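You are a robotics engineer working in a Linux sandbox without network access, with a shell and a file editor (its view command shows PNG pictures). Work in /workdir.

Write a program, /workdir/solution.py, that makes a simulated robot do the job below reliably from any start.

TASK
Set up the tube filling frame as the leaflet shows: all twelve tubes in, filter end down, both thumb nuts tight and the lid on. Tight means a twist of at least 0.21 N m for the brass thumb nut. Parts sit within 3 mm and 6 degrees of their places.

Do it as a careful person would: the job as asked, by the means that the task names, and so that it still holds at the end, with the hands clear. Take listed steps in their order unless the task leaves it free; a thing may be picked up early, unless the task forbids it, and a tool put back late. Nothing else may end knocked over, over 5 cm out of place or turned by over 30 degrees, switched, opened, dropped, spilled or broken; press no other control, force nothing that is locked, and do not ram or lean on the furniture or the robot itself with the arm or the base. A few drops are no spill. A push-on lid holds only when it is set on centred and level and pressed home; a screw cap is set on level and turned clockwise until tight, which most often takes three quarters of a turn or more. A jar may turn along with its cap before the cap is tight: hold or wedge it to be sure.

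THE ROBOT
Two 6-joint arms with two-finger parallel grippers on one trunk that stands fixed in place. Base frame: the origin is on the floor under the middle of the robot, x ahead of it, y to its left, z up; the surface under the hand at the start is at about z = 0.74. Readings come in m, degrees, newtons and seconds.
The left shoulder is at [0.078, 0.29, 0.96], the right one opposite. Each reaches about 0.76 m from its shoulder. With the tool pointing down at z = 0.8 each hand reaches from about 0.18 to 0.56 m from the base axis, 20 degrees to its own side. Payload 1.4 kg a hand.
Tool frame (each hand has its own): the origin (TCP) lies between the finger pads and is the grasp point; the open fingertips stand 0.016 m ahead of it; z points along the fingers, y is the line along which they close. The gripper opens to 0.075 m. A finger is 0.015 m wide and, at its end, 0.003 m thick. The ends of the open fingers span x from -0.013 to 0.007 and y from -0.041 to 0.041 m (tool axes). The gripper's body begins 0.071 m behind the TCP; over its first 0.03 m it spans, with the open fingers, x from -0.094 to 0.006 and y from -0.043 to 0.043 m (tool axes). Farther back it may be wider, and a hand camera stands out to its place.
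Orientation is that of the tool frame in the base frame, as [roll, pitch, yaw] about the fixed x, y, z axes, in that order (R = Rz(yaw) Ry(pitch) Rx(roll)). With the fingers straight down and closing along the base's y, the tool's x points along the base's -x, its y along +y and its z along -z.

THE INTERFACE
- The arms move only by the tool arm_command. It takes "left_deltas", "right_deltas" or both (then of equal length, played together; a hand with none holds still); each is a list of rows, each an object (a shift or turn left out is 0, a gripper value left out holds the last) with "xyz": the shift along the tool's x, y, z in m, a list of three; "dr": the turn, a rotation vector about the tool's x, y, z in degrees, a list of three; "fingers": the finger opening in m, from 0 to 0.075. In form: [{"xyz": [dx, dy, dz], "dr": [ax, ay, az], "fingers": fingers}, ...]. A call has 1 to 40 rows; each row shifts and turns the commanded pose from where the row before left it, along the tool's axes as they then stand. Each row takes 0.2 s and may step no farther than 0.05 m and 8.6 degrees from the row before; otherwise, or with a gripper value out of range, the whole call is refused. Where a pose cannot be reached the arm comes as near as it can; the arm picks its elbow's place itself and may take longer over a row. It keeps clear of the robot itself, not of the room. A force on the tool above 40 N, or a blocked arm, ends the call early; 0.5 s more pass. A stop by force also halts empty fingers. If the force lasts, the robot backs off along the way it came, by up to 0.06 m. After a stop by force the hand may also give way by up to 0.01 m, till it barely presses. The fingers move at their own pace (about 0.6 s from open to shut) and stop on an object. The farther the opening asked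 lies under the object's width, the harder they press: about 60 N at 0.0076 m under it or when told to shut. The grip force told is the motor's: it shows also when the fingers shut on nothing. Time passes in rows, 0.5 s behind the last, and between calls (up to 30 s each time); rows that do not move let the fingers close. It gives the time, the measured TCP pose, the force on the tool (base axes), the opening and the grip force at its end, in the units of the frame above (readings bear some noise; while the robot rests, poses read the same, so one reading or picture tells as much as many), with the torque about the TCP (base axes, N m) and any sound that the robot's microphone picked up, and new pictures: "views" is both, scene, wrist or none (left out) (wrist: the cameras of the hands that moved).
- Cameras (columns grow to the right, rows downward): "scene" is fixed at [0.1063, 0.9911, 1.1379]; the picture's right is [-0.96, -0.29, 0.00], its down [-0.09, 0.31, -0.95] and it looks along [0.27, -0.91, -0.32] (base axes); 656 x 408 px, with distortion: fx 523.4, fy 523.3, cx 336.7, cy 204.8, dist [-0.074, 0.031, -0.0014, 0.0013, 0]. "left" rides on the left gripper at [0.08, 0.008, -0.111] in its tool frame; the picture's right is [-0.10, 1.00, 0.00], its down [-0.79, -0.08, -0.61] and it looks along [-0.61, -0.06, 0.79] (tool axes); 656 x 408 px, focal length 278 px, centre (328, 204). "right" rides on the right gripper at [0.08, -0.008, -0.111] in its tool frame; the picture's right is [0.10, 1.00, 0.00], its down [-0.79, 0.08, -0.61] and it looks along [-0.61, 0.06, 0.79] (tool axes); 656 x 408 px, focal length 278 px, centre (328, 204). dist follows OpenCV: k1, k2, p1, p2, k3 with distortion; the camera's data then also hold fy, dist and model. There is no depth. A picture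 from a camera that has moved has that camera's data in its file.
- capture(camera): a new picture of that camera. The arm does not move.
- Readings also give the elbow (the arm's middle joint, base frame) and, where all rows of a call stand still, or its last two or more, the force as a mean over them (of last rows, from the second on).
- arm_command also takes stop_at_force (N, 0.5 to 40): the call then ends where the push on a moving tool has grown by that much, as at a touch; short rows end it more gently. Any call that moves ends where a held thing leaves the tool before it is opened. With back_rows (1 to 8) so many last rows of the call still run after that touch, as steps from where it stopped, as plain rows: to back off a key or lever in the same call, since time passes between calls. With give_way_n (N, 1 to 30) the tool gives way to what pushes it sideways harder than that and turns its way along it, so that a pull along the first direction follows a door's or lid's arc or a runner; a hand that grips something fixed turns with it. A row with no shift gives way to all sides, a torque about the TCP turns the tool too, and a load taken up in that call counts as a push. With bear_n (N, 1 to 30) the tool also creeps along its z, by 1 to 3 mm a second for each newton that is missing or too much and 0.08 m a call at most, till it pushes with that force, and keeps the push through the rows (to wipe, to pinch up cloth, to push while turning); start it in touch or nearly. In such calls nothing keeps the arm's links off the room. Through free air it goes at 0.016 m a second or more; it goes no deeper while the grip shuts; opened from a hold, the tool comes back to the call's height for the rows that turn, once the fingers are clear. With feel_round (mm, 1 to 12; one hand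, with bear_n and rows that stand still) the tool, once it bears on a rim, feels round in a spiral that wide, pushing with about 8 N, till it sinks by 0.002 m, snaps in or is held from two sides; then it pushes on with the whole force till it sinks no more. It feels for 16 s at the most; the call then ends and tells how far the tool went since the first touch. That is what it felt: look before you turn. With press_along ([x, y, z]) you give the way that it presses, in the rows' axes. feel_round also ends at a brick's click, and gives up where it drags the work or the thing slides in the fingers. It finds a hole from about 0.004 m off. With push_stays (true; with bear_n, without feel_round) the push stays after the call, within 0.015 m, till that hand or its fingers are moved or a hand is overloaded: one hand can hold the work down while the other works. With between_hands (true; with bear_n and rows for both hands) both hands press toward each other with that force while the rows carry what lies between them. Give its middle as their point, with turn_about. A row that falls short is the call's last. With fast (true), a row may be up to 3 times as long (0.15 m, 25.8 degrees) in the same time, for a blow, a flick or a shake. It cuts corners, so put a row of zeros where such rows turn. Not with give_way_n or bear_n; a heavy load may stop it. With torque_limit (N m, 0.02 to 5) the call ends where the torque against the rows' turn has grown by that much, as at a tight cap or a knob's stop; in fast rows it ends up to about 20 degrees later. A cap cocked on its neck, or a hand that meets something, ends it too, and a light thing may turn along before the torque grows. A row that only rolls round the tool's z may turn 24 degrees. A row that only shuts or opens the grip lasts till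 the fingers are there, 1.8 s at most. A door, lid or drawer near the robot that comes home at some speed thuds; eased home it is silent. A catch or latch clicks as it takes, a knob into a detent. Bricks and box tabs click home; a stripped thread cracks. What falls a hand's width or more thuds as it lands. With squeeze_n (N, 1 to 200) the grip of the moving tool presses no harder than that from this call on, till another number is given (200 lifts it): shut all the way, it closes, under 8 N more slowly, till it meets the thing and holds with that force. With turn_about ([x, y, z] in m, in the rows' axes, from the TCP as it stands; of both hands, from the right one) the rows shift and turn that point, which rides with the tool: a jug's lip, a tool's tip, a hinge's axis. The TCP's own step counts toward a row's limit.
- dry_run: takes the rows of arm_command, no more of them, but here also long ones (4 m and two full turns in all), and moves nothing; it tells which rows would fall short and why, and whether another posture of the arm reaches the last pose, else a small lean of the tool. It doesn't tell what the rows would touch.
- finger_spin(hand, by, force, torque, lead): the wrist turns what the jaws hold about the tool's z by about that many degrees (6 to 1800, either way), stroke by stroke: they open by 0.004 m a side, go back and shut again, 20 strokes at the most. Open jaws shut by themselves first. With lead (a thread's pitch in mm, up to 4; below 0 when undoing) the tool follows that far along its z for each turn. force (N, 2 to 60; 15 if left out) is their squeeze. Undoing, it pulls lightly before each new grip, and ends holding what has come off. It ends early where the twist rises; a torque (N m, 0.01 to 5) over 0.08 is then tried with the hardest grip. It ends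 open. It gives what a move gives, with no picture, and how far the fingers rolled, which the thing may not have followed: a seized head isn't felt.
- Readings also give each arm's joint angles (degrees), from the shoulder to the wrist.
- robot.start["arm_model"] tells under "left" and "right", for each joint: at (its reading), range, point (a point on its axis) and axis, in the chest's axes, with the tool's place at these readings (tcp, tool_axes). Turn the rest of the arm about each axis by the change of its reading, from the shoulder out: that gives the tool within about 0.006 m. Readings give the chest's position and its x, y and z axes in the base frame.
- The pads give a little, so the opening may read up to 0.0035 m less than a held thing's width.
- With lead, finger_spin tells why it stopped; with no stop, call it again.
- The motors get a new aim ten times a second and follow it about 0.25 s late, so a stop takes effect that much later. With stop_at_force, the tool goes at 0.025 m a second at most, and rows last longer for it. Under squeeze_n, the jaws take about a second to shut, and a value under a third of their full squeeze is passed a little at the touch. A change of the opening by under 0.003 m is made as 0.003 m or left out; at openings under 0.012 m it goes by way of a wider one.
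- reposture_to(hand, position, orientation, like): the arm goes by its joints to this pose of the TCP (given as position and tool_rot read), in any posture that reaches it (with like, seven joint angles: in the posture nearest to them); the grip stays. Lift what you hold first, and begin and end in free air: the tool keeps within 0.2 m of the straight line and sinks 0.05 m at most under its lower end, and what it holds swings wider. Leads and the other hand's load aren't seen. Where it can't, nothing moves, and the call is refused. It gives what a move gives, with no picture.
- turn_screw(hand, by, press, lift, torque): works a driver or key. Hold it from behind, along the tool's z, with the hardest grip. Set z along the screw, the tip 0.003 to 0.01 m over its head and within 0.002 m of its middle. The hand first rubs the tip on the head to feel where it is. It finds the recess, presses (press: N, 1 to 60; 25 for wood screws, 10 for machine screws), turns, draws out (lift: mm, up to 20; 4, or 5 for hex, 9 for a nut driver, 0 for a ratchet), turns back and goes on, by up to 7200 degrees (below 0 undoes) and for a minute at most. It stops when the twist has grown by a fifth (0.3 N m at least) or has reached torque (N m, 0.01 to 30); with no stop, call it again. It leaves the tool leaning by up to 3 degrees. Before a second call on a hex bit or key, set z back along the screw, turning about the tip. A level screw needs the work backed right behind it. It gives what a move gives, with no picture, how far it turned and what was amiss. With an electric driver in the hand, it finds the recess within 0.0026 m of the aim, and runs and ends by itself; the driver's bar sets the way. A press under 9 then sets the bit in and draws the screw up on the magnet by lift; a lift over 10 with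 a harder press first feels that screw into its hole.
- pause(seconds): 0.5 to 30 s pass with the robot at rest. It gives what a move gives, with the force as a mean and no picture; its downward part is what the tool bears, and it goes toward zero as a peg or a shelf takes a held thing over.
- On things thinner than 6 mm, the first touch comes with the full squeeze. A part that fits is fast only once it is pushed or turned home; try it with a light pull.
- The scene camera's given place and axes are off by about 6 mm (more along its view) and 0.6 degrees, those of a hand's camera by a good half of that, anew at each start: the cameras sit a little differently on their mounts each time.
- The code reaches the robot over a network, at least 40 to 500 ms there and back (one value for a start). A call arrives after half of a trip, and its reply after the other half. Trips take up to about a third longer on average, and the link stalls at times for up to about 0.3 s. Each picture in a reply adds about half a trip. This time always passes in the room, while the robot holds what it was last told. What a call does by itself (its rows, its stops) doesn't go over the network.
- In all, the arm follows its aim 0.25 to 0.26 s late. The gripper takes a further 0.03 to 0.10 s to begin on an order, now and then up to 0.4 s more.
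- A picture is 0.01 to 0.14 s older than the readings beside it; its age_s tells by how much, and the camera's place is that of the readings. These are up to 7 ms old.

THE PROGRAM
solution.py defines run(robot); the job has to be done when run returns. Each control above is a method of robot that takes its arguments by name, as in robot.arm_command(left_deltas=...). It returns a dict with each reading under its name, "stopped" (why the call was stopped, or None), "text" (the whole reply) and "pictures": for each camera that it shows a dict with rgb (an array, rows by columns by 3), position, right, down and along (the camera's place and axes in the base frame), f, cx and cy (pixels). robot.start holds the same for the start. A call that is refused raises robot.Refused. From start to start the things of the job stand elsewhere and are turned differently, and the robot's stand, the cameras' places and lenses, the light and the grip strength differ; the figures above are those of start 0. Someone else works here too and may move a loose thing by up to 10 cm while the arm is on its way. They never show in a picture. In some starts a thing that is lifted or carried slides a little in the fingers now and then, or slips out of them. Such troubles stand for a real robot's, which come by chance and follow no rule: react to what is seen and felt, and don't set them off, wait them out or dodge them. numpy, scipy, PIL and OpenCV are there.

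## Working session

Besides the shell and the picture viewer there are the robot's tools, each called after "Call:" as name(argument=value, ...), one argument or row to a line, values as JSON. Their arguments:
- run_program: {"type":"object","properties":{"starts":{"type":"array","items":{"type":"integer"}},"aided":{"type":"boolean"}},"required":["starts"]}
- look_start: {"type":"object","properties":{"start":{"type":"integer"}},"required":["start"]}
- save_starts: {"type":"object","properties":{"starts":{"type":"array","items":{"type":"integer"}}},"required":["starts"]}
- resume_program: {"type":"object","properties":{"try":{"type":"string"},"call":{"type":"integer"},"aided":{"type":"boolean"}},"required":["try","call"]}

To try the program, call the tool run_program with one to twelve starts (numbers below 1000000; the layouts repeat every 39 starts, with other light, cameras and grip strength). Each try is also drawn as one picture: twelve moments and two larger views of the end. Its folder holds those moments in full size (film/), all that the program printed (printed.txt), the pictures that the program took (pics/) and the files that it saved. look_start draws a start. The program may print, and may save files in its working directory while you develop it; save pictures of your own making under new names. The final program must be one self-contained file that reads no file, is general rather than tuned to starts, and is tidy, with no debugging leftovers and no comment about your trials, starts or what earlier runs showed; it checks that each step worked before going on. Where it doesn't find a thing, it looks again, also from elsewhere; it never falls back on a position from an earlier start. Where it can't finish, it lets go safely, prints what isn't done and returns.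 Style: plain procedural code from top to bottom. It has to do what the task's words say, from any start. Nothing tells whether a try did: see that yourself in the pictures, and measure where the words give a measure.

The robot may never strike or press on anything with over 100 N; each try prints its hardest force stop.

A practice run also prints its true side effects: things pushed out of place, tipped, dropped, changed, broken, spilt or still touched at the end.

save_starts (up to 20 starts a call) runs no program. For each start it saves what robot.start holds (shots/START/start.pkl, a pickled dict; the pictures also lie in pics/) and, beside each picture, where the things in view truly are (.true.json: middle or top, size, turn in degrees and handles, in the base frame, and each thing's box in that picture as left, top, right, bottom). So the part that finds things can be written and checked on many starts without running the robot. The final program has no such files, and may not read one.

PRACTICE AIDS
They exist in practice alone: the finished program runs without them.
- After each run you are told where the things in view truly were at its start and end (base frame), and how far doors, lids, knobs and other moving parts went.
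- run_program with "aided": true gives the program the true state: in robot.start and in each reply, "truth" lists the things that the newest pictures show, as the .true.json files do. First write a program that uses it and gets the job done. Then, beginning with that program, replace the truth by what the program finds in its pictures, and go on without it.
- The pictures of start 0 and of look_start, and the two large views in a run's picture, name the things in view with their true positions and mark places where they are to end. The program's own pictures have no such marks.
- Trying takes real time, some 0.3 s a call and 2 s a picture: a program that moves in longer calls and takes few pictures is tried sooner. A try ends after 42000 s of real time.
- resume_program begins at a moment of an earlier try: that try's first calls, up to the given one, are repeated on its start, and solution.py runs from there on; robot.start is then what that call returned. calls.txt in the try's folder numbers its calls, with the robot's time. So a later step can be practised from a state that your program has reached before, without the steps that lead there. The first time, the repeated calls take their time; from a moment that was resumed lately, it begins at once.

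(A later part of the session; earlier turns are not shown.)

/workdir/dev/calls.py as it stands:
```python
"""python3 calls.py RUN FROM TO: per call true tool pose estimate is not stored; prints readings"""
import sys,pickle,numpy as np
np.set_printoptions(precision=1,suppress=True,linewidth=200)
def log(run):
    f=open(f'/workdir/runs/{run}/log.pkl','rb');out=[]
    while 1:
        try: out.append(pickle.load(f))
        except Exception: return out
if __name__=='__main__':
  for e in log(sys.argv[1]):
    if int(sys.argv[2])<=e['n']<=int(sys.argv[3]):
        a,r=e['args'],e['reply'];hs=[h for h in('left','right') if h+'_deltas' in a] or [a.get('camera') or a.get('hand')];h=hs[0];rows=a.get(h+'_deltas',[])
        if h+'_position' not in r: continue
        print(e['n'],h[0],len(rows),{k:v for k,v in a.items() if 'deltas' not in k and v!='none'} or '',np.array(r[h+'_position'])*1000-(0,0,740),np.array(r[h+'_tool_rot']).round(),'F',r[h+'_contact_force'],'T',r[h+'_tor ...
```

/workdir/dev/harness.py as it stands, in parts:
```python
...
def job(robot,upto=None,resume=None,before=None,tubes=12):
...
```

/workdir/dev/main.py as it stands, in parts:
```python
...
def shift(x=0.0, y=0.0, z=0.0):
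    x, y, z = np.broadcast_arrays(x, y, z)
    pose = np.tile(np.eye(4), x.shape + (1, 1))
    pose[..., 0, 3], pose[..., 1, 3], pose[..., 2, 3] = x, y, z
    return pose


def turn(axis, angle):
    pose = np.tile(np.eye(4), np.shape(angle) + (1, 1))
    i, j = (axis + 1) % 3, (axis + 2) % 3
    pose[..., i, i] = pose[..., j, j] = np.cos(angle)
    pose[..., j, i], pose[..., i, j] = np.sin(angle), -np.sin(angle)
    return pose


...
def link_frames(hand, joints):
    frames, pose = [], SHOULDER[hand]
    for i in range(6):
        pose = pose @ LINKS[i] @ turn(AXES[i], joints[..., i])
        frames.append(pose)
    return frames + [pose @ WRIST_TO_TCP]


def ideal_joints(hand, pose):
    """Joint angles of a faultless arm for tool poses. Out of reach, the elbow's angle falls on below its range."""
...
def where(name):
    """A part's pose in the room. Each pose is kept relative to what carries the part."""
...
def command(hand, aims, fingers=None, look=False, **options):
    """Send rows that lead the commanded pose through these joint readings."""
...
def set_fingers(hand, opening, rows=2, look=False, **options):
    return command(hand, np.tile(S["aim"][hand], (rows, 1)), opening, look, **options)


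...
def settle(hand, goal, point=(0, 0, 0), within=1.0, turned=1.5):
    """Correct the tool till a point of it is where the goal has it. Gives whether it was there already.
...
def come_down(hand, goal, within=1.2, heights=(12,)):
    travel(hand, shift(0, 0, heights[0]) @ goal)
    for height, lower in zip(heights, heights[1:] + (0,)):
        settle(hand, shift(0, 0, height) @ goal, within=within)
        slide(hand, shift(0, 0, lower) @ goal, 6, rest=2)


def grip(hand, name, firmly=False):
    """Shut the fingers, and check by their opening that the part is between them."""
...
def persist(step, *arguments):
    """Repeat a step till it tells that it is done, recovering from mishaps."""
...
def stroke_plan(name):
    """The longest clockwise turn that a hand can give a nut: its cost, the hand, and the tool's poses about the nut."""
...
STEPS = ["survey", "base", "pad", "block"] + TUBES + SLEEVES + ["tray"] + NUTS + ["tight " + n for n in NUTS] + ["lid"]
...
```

Call:
resume_program(
  try="031_start23",
  call=194,
)

```text
start 23: the program ran to its end; ended at 797 s after 118 calls; force stops 0; side effects: none; picture: runs/033_start23/film.png
truly, at the start (base frame, m): filling frame base middle [0.364, -0.036, 0.816], turned 172.0 degrees; red rubber pad middle [0.584, 0.262, 0.744], turned 90.0 degrees; white tube block middle [0.456, 0.254, 0.755], turned -96.0 degrees; cork-tipped tube middle [0.325, 0.27, 0.796], turned -89.0 degrees; cork-tipped tube middle [0.326, 0.238, 0.796], turned -89.0 degrees; cork-tipped tube middle [0.327, 0.206, 0.796], turned -89.0 degrees; cork-tipped tube middle [0.327, 0.174, 0.796], turned -89.0 degrees; cork-tipped tube middle [0.328, 0.142, 0.796], turned -89.0 degrees; cork-tipped tube middle [0.328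, 0.11, 0.796], turned -89.0 degrees; cork-tipped tube middle [0.289, 0.27, 0.796], turned -89.0 degrees; cork-tipped tube middle [0.29, 0.238, 0.796], turned -89.0 degrees; cork-tipped tube middle [0.291, 0.206, 0.796], turned -89.0 degrees; cork-tipped tube middle [0.291, 0.174, 0.796], turned -89.0 degrees; cork-tipped tube middle [0.292, 0.142, 0.796], turned -89.0 degrees; cork-tipped tube middle [0.292, 0.11, 0.796], turned -89.0 degrees; black sleeve middle [0.365, -0.305, 0.775], turned 100.0 degrees
truly, at the end (base frame, m): filling frame base middle [0.364, -0.036, 0.816], turned 172.0 degrees; red rubber pad middle [0.364, -0.036, 0.76], turned 172.0 degrees; white tube block middle [0.364, -0.036, 0.779], turned -8.0 degrees; cork-tipped tube middle [0.325, 0.27, 0.796], turned -89.0 degrees; cork-tipped tube middle [0.326, 0.238, 0.796], turned -89.0 degrees; cork-tipped tube middle [0.327, 0.206, 0.796], turned -89.0 degrees; cork-tipped tube middle [0.327, 0.174, 0.796], turned -89.0 degrees; cork-tipped tube middle [0.328, 0.142, 0.796], turned -89.0 degrees; cork-tipped tube middle [0.328, 0.11, 0.796], turned -89.0 degrees; cork-tipped tube middle [0.289, 0.27, 0.796], turned -89.0 degrees; cork-tipped tube middle [0.29, 0.238, 0.796], turned -89.0 degrees; cork-tipped tube middle [0.291, 0.206, 0.796], turned -89.0 degrees; cork-tipped tube middle [0.291, 0.174, 0.796], turned -89.0 degrees; cork-tipped tube middle [0.292, 0.142, 0.796], turned -89.0 degrees; cork-tipped tube middle [0.292, 0.11, 0.796], turned -89.0 degrees; black sleeve middle [0.475, -0.051, 0.829], turned 134.0 degrees
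0.5:0.0/0.13 1.0:0.1/0.14 1.5:0.0/0.16 2.0:0.2/0.22 2.5:0.4/0.29 3.0:0.7/0.30 3.5:1.0/0.34 4.0:1.2/0.33 4.5:1.6/0.29 5.0:2.2/0.33 5.5:2.5/0.34 6.0:2.8/0.37 7.0:3.9/0.36 8.0:4.5/0.40 9.0:5.4/0.45 10.0:6.2/0.43 13.0:8.9/0.45 16.0:11.9/0.35 19.0:14.3/0.39 22.0:16.6/0.50 25.0:19.0/0.48 28.0:21.5/0.55 51.6
0.5:-0.0/0.02 1.0:-0.1/-0.05 1.5:-0.2/-0.10 2.0:-0.3/-0.09 2.5:-0.3/-0.22 3.0:-0.4/-0.28 3.5:-0.5/-0.29 4.0:-0.8/-0.33 4.5:-1.0/-0.34 5.0:-1.5/-0.38 5.5:-2.0/-0.39 6.0:-2.5/-0.37 6.5:-2.9/-0.36 7.0:-3.5/-0.34 9.0:-5.0/-0.38 11.0:-6.6/-0.42 13.0:-8.0/-0.42 15.0:-10.2/-0.38 51.4
done to ['nut 2'] 312 calls 797 s 4 cpu 0 retries
```

```bash
cd /workdir; grep -n " ! " runs/033_start23/trace.txt | cut -c1-150; cat > solution.py <<'E'
import sys;sys.path.insert(0,'/workdir/dev')
import harness,numpy as np
def exp(m,P):
    S=m.S;name='nut 1'
    m.persist(m.tighten,name)
    _,hand,tools=m.stroke_plan(name);C=m.shift(*m.where(name)[:3,3]);k=len(tools)*2//5
    m.come_down(hand,C@tools[k]);m.settle(hand,C@tools[k]);m.grip(hand,name,True);j0=S['joints'][hand][5]
    for sgn,steps in((-1,[2]*5+[4]*10),(1,[4]*22+[8]*9),(-1,[5]*20)):
        out=[]
        for st in steps:
            pose=m.link_frames(hand,S['aim'][hand])[6]@m.turn(2,np.array([.5,1,1,1])*sgn*st*m.DEG)
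            m.command(hand,m.ideal_joints(hand,pose));R=S['reply']
            out.append(f"{(S['joints'][hand][5]-j0)/m.DEG:.0f}/{R[hand+'_torque'][2]:.2f}")
        print(' '.join(out),R[hand+'_finger_force'])
    m.set_fingers(hand,39,3)
    m.STEPS=m.STEPS[:len(m.done)]
def run(robot):
    harness.job(robot,resume=('031_start23',194),tubes=0,before=exp)
E
```

```text
67:c263 p13 t727       ! stopped in row 4 (right hand): the torque grew by the amount asked; the commanded pose is now the measured one
```

Call:
resume_program(
  try="031_start23",
  call=194,
)

```text
start 23: the program ran to its end; ended at 834 s after 140 calls; force stops 0; side effects: none; picture: runs/034_start23/film.png
truly, at the start (base frame, m): filling frame base middle [0.364, -0.036, 0.816], turned 172.0 degrees; red rubber pad middle [0.584, 0.262, 0.744], turned 90.0 degrees; white tube block middle [0.456, 0.254, 0.755], turned -96.0 degrees; cork-tipped tube middle [0.325, 0.27, 0.796], turned -89.0 degrees; cork-tipped tube middle [0.326, 0.238, 0.796], turned -89.0 degrees; cork-tipped tube middle [0.327, 0.206, 0.796], turned -89.0 degrees; cork-tipped tube middle [0.327, 0.174, 0.796], turned -89.0 degrees; cork-tipped tube middle [0.328, 0.142, 0.796], turned -89.0 degrees; cork-tipped tube middle [0.328, 0.11, 0.796], turned -89.0 degrees; cork-tipped tube middle [0.289, 0.27, 0.796], turned -89.0 degrees; cork-tipped tube middle [0.29, 0.238, 0.796], turned -89.0 degrees; cork-tipped tube middle [0.291, 0.206, 0.796], turned -89.0 degrees; cork-tipped tube middle [0.291, 0.174, 0.796], turned -89.0 degrees; cork-tipped tube middle [0.292, 0.142, 0.796], turned -89.0 degrees; cork-tipped tube middle [0.292, 0.11, 0.796], turned -89.0 degrees; black sleeve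 middle [0.365, -0.305, 0.775], turned 100.0 degrees
truly, at the end (base frame, m): filling frame base middle [0.364, -0.036, 0.816], turned 172.0 degrees; red rubber pad middle [0.364, -0.036, 0.76], turned 172.0 degrees; white tube block middle [0.364, -0.036, 0.779], turned -8.0 degrees; cork-tipped tube middle [0.325, 0.27, 0.796], turned -89.0 degrees; cork-tipped tube middle [0.326, 0.238, 0.796], turned -89.0 degrees; cork-tipped tube middle [0.327, 0.206, 0.796], turned -89.0 degrees; cork-tipped tube middle [0.327, 0.174, 0.796], turned -89.0 degrees; cork-tipped tube middle [0.328, 0.142, 0.796], turned -89.0 degrees; cork-tipped tube middle [0.328, 0.11, 0.796], turned -89.0 degrees; cork-tipped tube middle [0.291, 0.174, 0.796], turned -89.0 degrees; cork-tipped tube middle [0.292, 0.142, 0.796], turned -89.0 degrees; cork-tipped tube middle [0.292, 0.11, 0.796], turned -89.0 degrees; black sleeve middle [0.475, -0.051, 0.829], turned 134.0 degrees; black sleeve middle [0.253, -0.021, 0.829], turned 123.0 degrees; funnel tray middle [0.364, -0.036, 0.877], turned 172.0 degrees; yellow lid middle [0.376, -0.213, 0.755], turned -14.0 degrees
-0/-0.20 -2/-0.20 -4/-0.19 -6/-0.19 -8/-0.22 -11/-0.15 -15/-0.18 -19/-0.10 -23/-0.06 -26/-0.07 -30/-0.03 -33/-0.06 -37/-0.08 -41/-0.05 -45/-0.06 51.5
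-43/0.07 -39/0.07 -36/0.07 -32/0.06 -28/0.05 -24/0.05 -21/0.05 -17/0.12 -14/0.14 -10/0.17 -7/0.17 -4/0.26 -1/0.31 2/0.40 6/0.43 9/0.53 13/0.49 17/0.42 20/0.52 23/0.53 27/0.41 31/0.41 37/0.48 45/0.38 52/0.59 59/0.47 66/0.57 75/0.39 82/0.44 90/0.47 97/0.51 51.1
97/-0.21 93/-0.35 89/-0.45 84/-0.48 79/-0.34 74/-0.29 69/-0.18 64/-0.18 59/-0.13 54/-0.08 49/-0.08 45/-0.10 40/-0.06 36/-0.05 32/-0.07 27/-0.09 23/-0.05 18/-0.09 14/-0.09 9/-0.07 51.0
done to ['nut 2'] 334 calls 834 s 4 cpu 0 retries
```

```bash
cd /workdir
cd dev; python3 - <<'E'
import cv2,numpy as np
ims=[cv2.imread(f'/workdir/runs/032_start23/snap/{n:03d}.png') for n in (40,43)]
cv2.imwrite('/workdir/v/m.png',np.vstack([cv2.resize(i[:220,100:560],None,fx=2.5,fy=2.5,interpolation=cv2.INTER_CUBIC) for i in ims]))
E
```

```text
(no output)
```

View /workdir/v/m.png

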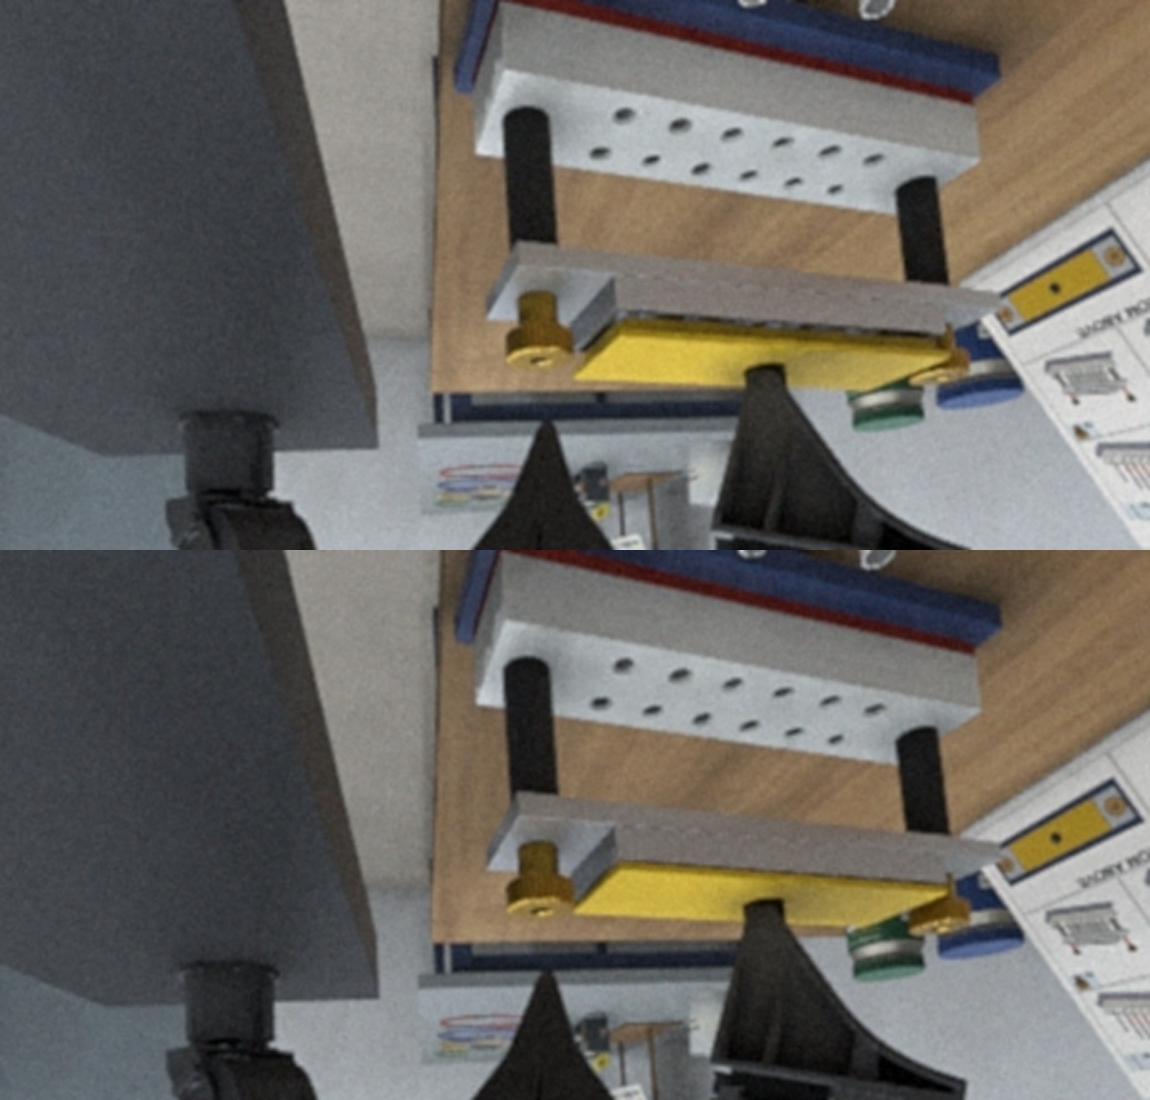

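```bash
cd /workdir/dev; python3 - <<'E'
from calls import log
import numpy as np
L=log('030_start23');t=None
for e in L:
    r=e['reply'];a=e['args']
    if 299<=e['n']<=340:
        h='left' if 'left_deltas' in a or a.get('camera')=='left' else 'right'
        if 'time_s' in r:
            print(e['n'],h[0],len(a.get(h+'_deltas',[])),f"{r['time_s']-(t or 0):.1f}s",(np.array(r[h+'_position'])*1000-(0,0,740)).round().astype(int) if h+'_position' in r else '',end=' | ');t=r['time_s']
        else: print('cap',end=' | ')
E
```

```text
299 l 7 553.5s [375 -54 172] | 300 r 25 6.0s [ 224 -440  272] | 301 l 12 3.1s [331 237 153] | 302 l 7 2.4s [330 238 125] | 303 l 8 2.3s [330 237 104] | 304 l 6 1.9s [329 238  95] | 305 l 6 2.7s [330 238  95] | 306 l 7 2.1s [329 239 125] | 307 l 7 2.1s [330 238 182] | 308 l 22 5.6s [377 -24 240] | 309 l 11 3.1s [377 -26 152] | 310 l 1 0.9s [378 -25 151] | 311 l 1 0.9s [377 -26 149] | cap | 313 r 25 6.3s [ 251 -194  104] | 314 l 10 3.0s [378 -26 136] | cap | 316 l 6 2.7s [378 -26 123] | 317 l 4 1.7s [378 -25 122] | 318 l 7 2.1s [378 -24 170] | 319 l 2 1.4s [378 -25 178] | 320 l 9 2.5s [293 140 154] | 321 l 7 2.4s [293 141 126] | 322 l 8 2.3s [293 140 105] | 323 l 6 1.9s [292 141  95] | 324 l 6 2.7s [292 141  94] | 325 l 7 2.1s [292 141 125] | 326 l 9 2.5s [293 142 222] | 327 r 25 6.2s [ 224 -440  271] | 328 l 11 2.9s [344 -47 240] | 329 l 11 3.1s [343 -51 151] | 330 l 2 1.1s [345 -50 149] | 331 l 1 0.9s [345 -50 146] | cap | 333 r 23 5.8s [ 526 -200  174] | 334 l 1 1.2s [346 -49 146] | cap | 336 l 10 3.1s [346 -48 134] | cap | 338 l 7 2.7s [346 -49 119] | 339 l 4 1.7s [345 -49 118] | 340 l 7 2.1s [345 -48 174] | 
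```

```bash
cd /workdir; ls; ls dev src; wc -l src/*; cat solution.py
```

```text
chk.py
dev
pics
runs
shots
solution.py
src
start0
tab.py
truth.py
v
dev:
__pycache__
ba.py
ba0.pkl
ba1.pkl
ba2.pkl
build.py
cal0.pkl
cal0.py
calls.py
dbg.py
e1.py
e2.py
e3.py
e4.py
ed.py
exp0.py
fing.pkl
harness.py
kin.py
main.py
mock.py
mont.py
msgs.py
rob.py
sim.py
sm.py
t1.py
t10.py
t11.py
t12.py
t13.py
t14.py
t15.py
t16.py
t17.py
t18.py
t19.py
t2.py
t20.py
t21.py
t22.py
t23.py
t24.py
t25.py
t26.py
t27.py
t28.py
t29.py
t3.py
t30.py
t31.py
t32.py
t33.py
t34.py
t35.py
t4.py
t5.py
t6.py
t7.py
t8.py
t9.py

src:
a_core.py
b_see.py
c_space.py
d_move.py
e_plan.py
f_watch.py
g_job.py
h_end.py
   335 src/a_core.py
   488 src/b_see.py
   219 src/c_space.py
   198 src/d_move.py
   352 src/e_plan.py
   138 src/f_watch.py
   290 src/g_job.py
    95 src/h_end.py
  2115 total
import sys;sys.path.insert(0,'/workdir/dev')
import harness,numpy as np
def exp(m,P):
    S=m.S;name='nut 1'
    m.persist(m.tighten,name)
    _,hand,tools=m.stroke_plan(name);C=m.shift(*m.where(name)[:3,3]);k=len(tools)*2//5
    m.come_down(hand,C@tools[k]);m.settle(hand,C@tools[k]);m.grip(hand,name,True);j0=S['joints'][hand][5]
    for sgn,steps in((-1,[2]*5+[4]*10),(1,[4]*22+[8]*9),(-1,[5]*20)):
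        out=[]
        for st in steps:
            pose=m.link_frames(hand,S['aim'][hand])[6]@m.turn(2,np.array([.5,1,1,1])*sgn*st*m.DEG)
            m.command(hand,m.ideal_joints(hand,pose));R=S['reply']
            out.append(f"{(S['joints'][hand][5]-j0)/m.DEG:.0f}/{R[hand+'_torque'][2]:.2f}")
        print(' '.join(out),R[hand+'_finger_force'])
    m.set_fingers(hand,39,3)
    m.STEPS=m.STEPS[:len(m.done)]
def run(robot):
    harness.job(robot,resume=('031_start23',194),tubes=0,before=exp)
```

```bash
cd /workdir; cat src/a_core.py
```

```text
"""Set up the tube filling frame: pad, block, twelve tubes, sleeves, tray, thumb nuts and lid.

Lengths are in mm, angles in radians, and z counts from the table top. One Kalman filter holds the errors of both
arms and the poses of all parts; every picture of a hand camera corrects it by the parts' edges.
"""
import itertools

import cv2
import numpy as np
from scipy.spatial.transform import Rotation

DEG = np.pi / 180
TABLE_HEIGHT = 740.0
SIDE = {"left": 1, "right": -1}
OTHER = {"left": "right", "right": "left"}
S = {}

# ---------------------------------------------------------------- rigid motions


def shift(x=0.0, y=0.0, z=0.0):
    x, y, z = np.broadcast_arrays(x, y, z)
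    pose = np.tile(np.eye(4), x.shape + (1, 1))
    pose[..., 0, 3], pose[..., 1, 3], pose[..., 2, 3] = x, y, z
    return pose


def turn(axis, angle):
    pose = np.tile(np.eye(4), np.shape(angle) + (1, 1))
    i, j = (axis + 1) % 3, (axis + 2) % 3
    pose[..., i, i] = pose[..., j, j] = np.cos(angle)
    pose[..., j, i], pose[..., i, j] = np.sin(angle), -np.sin(angle)
    return pose


def flat(x, y, yaw=0.0):
    return shift(x, y) @ turn(2, yaw)


def inverse(pose):
    result = pose.copy()
    result[..., :3, :3] = np.swapaxes(pose[..., :3, :3], -1, -2)
    result[..., :3, 3] = -(pose[..., None, :3, 3] @ pose[..., :3, :3])[..., 0, :]
    return result


def apply(pose, points):
    points = np.asarray(points, float)
    if points.ndim == 1:
        return pose[..., :3, :3] @ points + pose[..., :3, 3]
    return points @ np.swapaxes(pose[..., :3, :3], -1, -2) + pose[..., None, :3, 3]


def to_pose(step):
    pose = shift(*step[3:])
    pose[:3, :3] = cv2.Rodrigues(np.array(step[:3], float))[0]
    return pose


def to_step(pose):
    return np.r_[Rotation.from_matrix(pose[:3, :3]).as_rotvec(), pose[:3, 3]]


def adjoint(pose):
    matrix = np.zeros((6, 6))
    matrix[:3, :3] = matrix[3:, 3:] = pose[:3, :3]
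    matrix[3:, :3] = np.cross(pose[:3, 3], pose[:3, :3].T).T
    return matrix


def length(vectors):
    return np.linalg.norm(vectors, axis=-1)


def unit(vectors):
    return vectors / (length(vectors)[..., None] + 1e-12)


def heading(pose):
    return np.arctan2(pose[..., 1, 0], pose[..., 0, 0])


def wrap(angle, period=2 * np.pi):
    return (angle + period / 2) % period - period / 2


def spread(turns, shifts):
    """Six standard deviations from degrees and mm."""
    return np.r_[np.broadcast_to(turns, 3) * DEG, np.broadcast_to(shifts, 3)]


# ---------------------------------------------------------------- arms

SHOULDER = {hand: shift(60, 300 * side, 220) for hand, side in SIDE.items()}
LINKS = (shift(), shift(20), shift(0, 0, 264), shift(-60, 0, 245), shift(0, 0, 74), shift())
AXES = (2, 1, 1, 1, 0, 2)
WRIST_TO_TCP = shift(44, 0, 166.3)
JOINT_LOW = np.array([-125, -80, -90, -84, -84, -113]) * DEG
# near the straight arm a degree of the elbow gives little reach, so there it counts for less room
ELBOW_ROOM = np.array([(-60, 14, 22, 31.5, 52, 165), (-120, -5.5, -4, 0, 16, 129)]) * DEG
JOINT_HIGH = np.array([125, 112, 165, 84, 84, 113]) * DEG
LINK_MASSES = [(1, (0, 0, 130), 1.4), (2, (-50, 0, 120), 1.0), (3, (20, 0, 50), 0.45), (4, (0, 0, 30), 0.4),
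               (5, (5, 0, 80), 0.65)]
OFFSET, SAG, STAND, MOUNT, PLAY = (slice(i, i + 6) for i in range(0, 30, 6))
ARM_SLOT = {"left": slice(0, 30), "right": slice(30, 60)}
PLAY_SPREAD = np.array([0.08, 0.07, 0.07, 0.14, 0.14, 0.22]) * DEG
ARM_MEAN = np.r_[np.array([0, 0.3, 0, 0, 0, 0, 0, 0.04, 0.04, 0.65, 0.9, 0.3, 0, -0.85, 0]) * DEG, np.zeros(15)]
ARM_SPREAD = np.r_[np.array([1, 0.6, 0.8, 3, 2, 3, 0.01, 0.04, 0.04, 0.3, 0.4, 0.3]) * DEG,
                   spread(0.3, (8, 5, 3)), spread(0.35, 4), PLAY_SPREAD]


def link_frames(hand, joints):
    frames, pose = [], SHOULDER[hand]
    for i in range(6):
        pose = pose @ LINKS[i] @ turn(AXES[i], joints[..., i])
        frames.append(pose)
    return frames + [pose @ WRIST_TO_TCP]


def ideal_joints(hand, pose):
    """Joint angles of a faultless arm for tool poses. Out of reach, the elbow's angle falls on below its range."""
    wrist = inverse(SHOULDER[hand]) @ pose @ inverse(WRIST_TO_TCP)
    azimuth = np.arctan2(wrist[..., 1, 3], wrist[..., 0, 3])
    local = turn(2, -azimuth) @ wrist
    pitch = np.arctan2(local[..., 0, 2], local[..., 2, 2]) % (2 * np.pi)
    out, up = local[..., 0, 3] - 20 - 74 * np.sin(pitch), local[..., 2, 3] - 74 * np.cos(pitch)
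    upper, fore = 264, np.hypot(60, 245)
    cosine = (out ** 2 + up ** 2 - upper ** 2 - fore ** 2) / (2 * upper * fore)
    bend = np.arccos(cosine.clip(-1, 1))
    shoulder = np.arctan2(out, up) - np.arctan2(fore * np.sin(bend), upper + fore * np.cos(bend))
    elbow = bend + np.arctan2(60, 245) - np.maximum(cosine - 1, 0)
    return np.stack([azimuth, shoulder, elbow, pitch - shoulder - elbow, -np.arcsin(local[..., 1, 2].clip(-1, 1)),
                     np.arctan2(local[..., 1, 0], local[..., 1, 1])], -1)


def gravity_torques(hand, joints, masses):
    frames, torques = link_frames(hand, joints), np.zeros(6)
    origins, axes = np.array(frames)[:6, :3, 3], np.array(frames)[range(6), :3, AXES]
    for link, point, mass in masses:
        levers = apply(frames[link], point) - origins
        torques[:link + 1] += 0.00981 * mass * (levers[:, 0] * axes[:, 1] - levers[:, 1] * axes[:, 0])[:link + 1]
    return torques


def loads(hand):
    return [(6, S["pose"][name][:3, 3], MASS[kind(name)]) for name in children(hand)]


def weight_torques(hand, joints):
    return gravity_torques(hand, joints, LINK_MASSES + loads(hand))


def stand_error(hand):
    return SHOULDER[hand] @ to_pose(S["arms"][ARM_SLOT[hand]][STAND]) @ inverse(SHOULDER[hand])


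def true_tool(hand, joints):
    """The tool's true pose at these joint readings, and how it depends on the filter's state."""
    errors, torques, stand = S["arms"][ARM_SLOT[hand]], weight_torques(hand, joints), stand_error(hand)
    frames = [stand @ f for f in link_frames(hand, joints + errors[OFFSET] + errors[SAG] * torques + errors[PLAY])]
    axes = np.array([frames[i][:3, AXES[i]] for i in range(6)])
    twists = np.c_[axes, np.cross([f[:3, 3] for f in frames[:6]], axes)].T
    jacobian = np.zeros((6, len(S["cov"])))
    jacobian[:, ARM_SLOT[hand]] = np.c_[twists, twists * torques, adjoint(SHOULDER[hand]), np.zeros((6, 6)), twists]
    return frames[6], jacobian


def true_camera(view):
    hand = view["hand"]
    pose, jacobian = true_tool(hand, view["joints"])
    pose = pose @ S["mount"][hand] @ to_pose(S["arms"][ARM_SLOT[hand]][MOUNT])
    jacobian[:, ARM_SLOT[hand]][:, MOUNT] = adjoint(pose)
    return pose, jacobian


def tool(hand):
    return true_tool(hand, S["joints"][hand])[0]


def true_joints(hand, poses):
    return ideal_joints(hand, inverse(stand_error(hand)) @ poses)


def joint_room(hand, angles):
    """How far true joint angles lie inside their limits."""
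    readings = angles - S["arms"][ARM_SLOT[hand]][OFFSET]
    room = np.minimum(readings - JOINT_LOW, JOINT_HIGH - readings).min(-1)
    return np.minimum(room, np.interp(angles[..., 2], *ELBOW_ROOM))


def readings_at(hand, angles):
    errors = S["arms"][ARM_SLOT[hand]]
    joints = angles - errors[OFFSET] - errors[PLAY]
    return joints - errors[SAG] * weight_torques(hand, joints)


def joints_for(hand, pose):
    """The joint readings at which the tool truly has this pose."""
    return readings_at(hand, true_joints(hand, pose))


# ---------------------------------------------------------------- parts

WOOD, BLUE, RED, BRASS, YELLOW, CORK, PALE, PAPER, BLACK, LIGHT, ANY = range(11)
POSTS = (-112, 112)
POST_TOP = 151
BLOCK_HOLES = [(28 * i - 70, y) for i in range(6) for y in (-14, 14)]
RACK_HOLES = [(32 * i - 80, y) for i in range(6) for y in (-18, 18)]
# form, colour, x, y, half length or radius, half width, bottom and top; a plate shows only the outline of its top,
# and a wall only the outer side of that
SOLIDS = {
    "base": [("box", BLUE, 0, 0, 134.7, 39.4, 0.8, 14.5)] + [("rod", ANY, x, 0, 4, 4, 15, 149.6) for x in POSTS],
    "pad": [("box", RED, 0, 0, 128, 28, 0.5, 8)],
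    "block": [("box", PALE, 0, 0, 128, 28, 0.6, 30)],
    "rack": [("box", ANY, 0, 0, 100, 37, 0, 29.5)],
    "tube": [("rod", PAPER, 0, 0, 3.92, 3.92, 30, 100), ("rod", CORK, 0, 0, 3.92, 3.92, 0, 30)],
    "sleeve": [("rod", BLACK, 0, 0, 11, 11, 0.3, 71)],
    "tray": [("plate", PALE, 0, 0, 127.8, 27.6, 0, 8.5)]
    + [("wall", PALE, 0, y, 88, 1.4, 9, 22.4) for y in (-26.4, 26.4)]
    + [("wall", ANY, x, 0, 1.2, 25, 9, 22.4) for x in (-86.2, 86.2)],
    "nut": [("rod", BRASS, 0, 0, 14.25, 14.25, 16, 27), ("rod", BRASS, 0, 0, 9, 9, 0, 16)],
    "lid": [("plate", YELLOW, 0, 0, 88, 28, 0, 10), ("rod", BLACK, 0, 0, 9.9, 9.9, 10, 29.3)],
}
# x, y, radius and height of the holes' mouths
HOLES = {
    "pad": [(x, 0, 4.6, 7.5) for x in POSTS],
    "block": [(x, 0, 4.4, 29) for x in POSTS] + [(x, y, 4.3, 28.9) for x, y in BLOCK_HOLES],
    "sleeve": [(0, 0, 4.6, 71)],
    "tray": [(x, 0, 4.2, 8.6) for x in POSTS] + [(x, y, 8.8, 8.6) for x, y in BLOCK_HOLES],
    "nut": [(0, 0, 4.5, 27)],
}
MASS = {"base": 0, "pad": 0.13, "block": 0.45, "tube": 0, "sleeve": 0.03, "tray": 0.35, "nut": 0.06, "lid": 0.06}
TUBES = [f"tube {i + 1}" for i in range(12)]
SLEEVES, NUTS = ["sleeve 1", "sleeve 2"], ["nut 1", "nut 2"]
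PARTS = ["base", "pad", "lid", "block", "tray", "rack"] + NUTS + SLEEVES + TUBES
PART_SLOT = {name: slice(60 + 6 * i, 66 + 6 * i) for i, name in enumerate(PARTS)}
LONG_PARTS = ("pad", "block", "tray")


def kind(name):
    return name.split()[0]


def children(parent):
    return [name for name, holder in S["parent"].items() if holder == parent]


def family(name):
    return [name] + [member for child in children(name) for member in family(child)]


def where(name):
    """A part's pose in the room. Each pose is kept relative to what carries the part."""
    if name is None:
        return np.eye(4)
    if name in SIDE:
        return tool(name)
    return where(S["parent"][name]) @ S["pose"][name]


def where_with_jacobian(name):
    if name is None:
        return np.eye(4), np.zeros((6, len(S["cov"])))
    if name in SIDE:
        return true_tool(name, S["joints"][name])
    pose, jacobian = where_with_jacobian(S["parent"][name])
    pose = pose @ S["pose"][name]
    jacobian[:, PART_SLOT[name]] = adjoint(pose)
    return pose, jacobian


def loosen(name, deviations, frame=None):
    """Add doubt to a part's pose, given about the axes of a frame in the room (by default level, at the part)."""
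    pose = where(name)
    if frame is None:
        frame = flat(pose[0, 3], pose[1, 3], heading(pose)) @ shift(0, 0, pose[2, 3])
    factor = adjoint(inverse(pose) @ frame) * deviations
    S["cov"][PART_SLOT[name], PART_SLOT[name]] += factor @ factor.T


def set_pose(name, parent, pose, deviations, frame=None):
    S["parent"][name], S["pose"][name] = parent, inverse(where(parent)) @ pose
    S["cov"][PART_SLOT[name]] = S["cov"][:, PART_SLOT[name]] = 0
    loosen(name, deviations, frame)


def on_table(degrees, distance):
    return spread((0.05, 0.05, degrees), (distance, distance, 0.2))


def correct(change):
    S["arms"] += change[:60]
    for name in S["pose"]:
        S["pose"][name] = S["pose"][name] @ to_pose(change[PART_SLOT[name]])


def age_filter(hand, travel, amount=1):
    """The play in the joints changes when the arm moves."""
    keep = np.exp(-travel / (12 * DEG))
    slot = np.arange(60)[ARM_SLOT[hand]]
    play, offset = slot[PLAY], slot[OFFSET]
    S["arms"][play] *= keep
    S["cov"][play] *= keep
    S["cov"][:, play] *= keep
    S["cov"][play, play] += (1 - keep ** 2) * (amount * PLAY_SPREAD) ** 2
    S["cov"][offset, offset] += (1 - keep ** 2) * (0.2 * PLAY_SPREAD) ** 2


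def note_readings(reply):
    S["reply"] = reply
    for hand in SIDE:
        pose = shift(*(1000 * np.array(reply[hand + "_position"]) - (0, 0, TABLE_HEIGHT)))
        pose[:3, :3] = Rotation.from_euler("xyz", reply[hand + "_tool_rot"], degrees=True).as_matrix()
        joints = ideal_joints(hand, pose)
        if hand in S["joints"]:
            travel = length(joints - S["joints"][hand])
            age_filter(hand, travel + min(10 * travel, 1.5 * DEG))
        S["joints"][hand], S["opening"][hand] = joints, 1000 * reply[hand + "_opening"]


def begin(robot):
    S.clear()
    S.update(robot=robot, arms=np.tile(ARM_MEAN, 2), parent={}, pose={}, joints={}, opening={}, mount={}, fits={},
             cov=np.diag(np.r_[ARM_SPREAD, ARM_SPREAD, np.zeros(6 * len(PARTS))] ** 2),
             wood={hand: np.array([0.19, 0.29, 5.0]) for hand in SIDE})
    note_readings(robot.start)
    S.update(aim=dict(S["joints"]), slack={hand: np.zeros(6) for hand in SIDE}, inland=None, doubted=set(), last={},
             bias={hand: np.zeros(6) for hand in SIDE}, lead={}, random=np.random.default_rng(0))
    for hand in SIDE:
        picture = robot.start["pictures"][hand]
        camera = shift(*(1000 * np.array(picture["position"]) - (0, 0, TABLE_HEIGHT)))
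        camera[:3, :3] = Rotation.from_matrix(np.array([picture[k] for k in ("right", "down", "along")]).T).as_matrix()
        S["mount"][hand] = inverse(link_frames(hand, S["joints"][hand])[6]) @ camera
```

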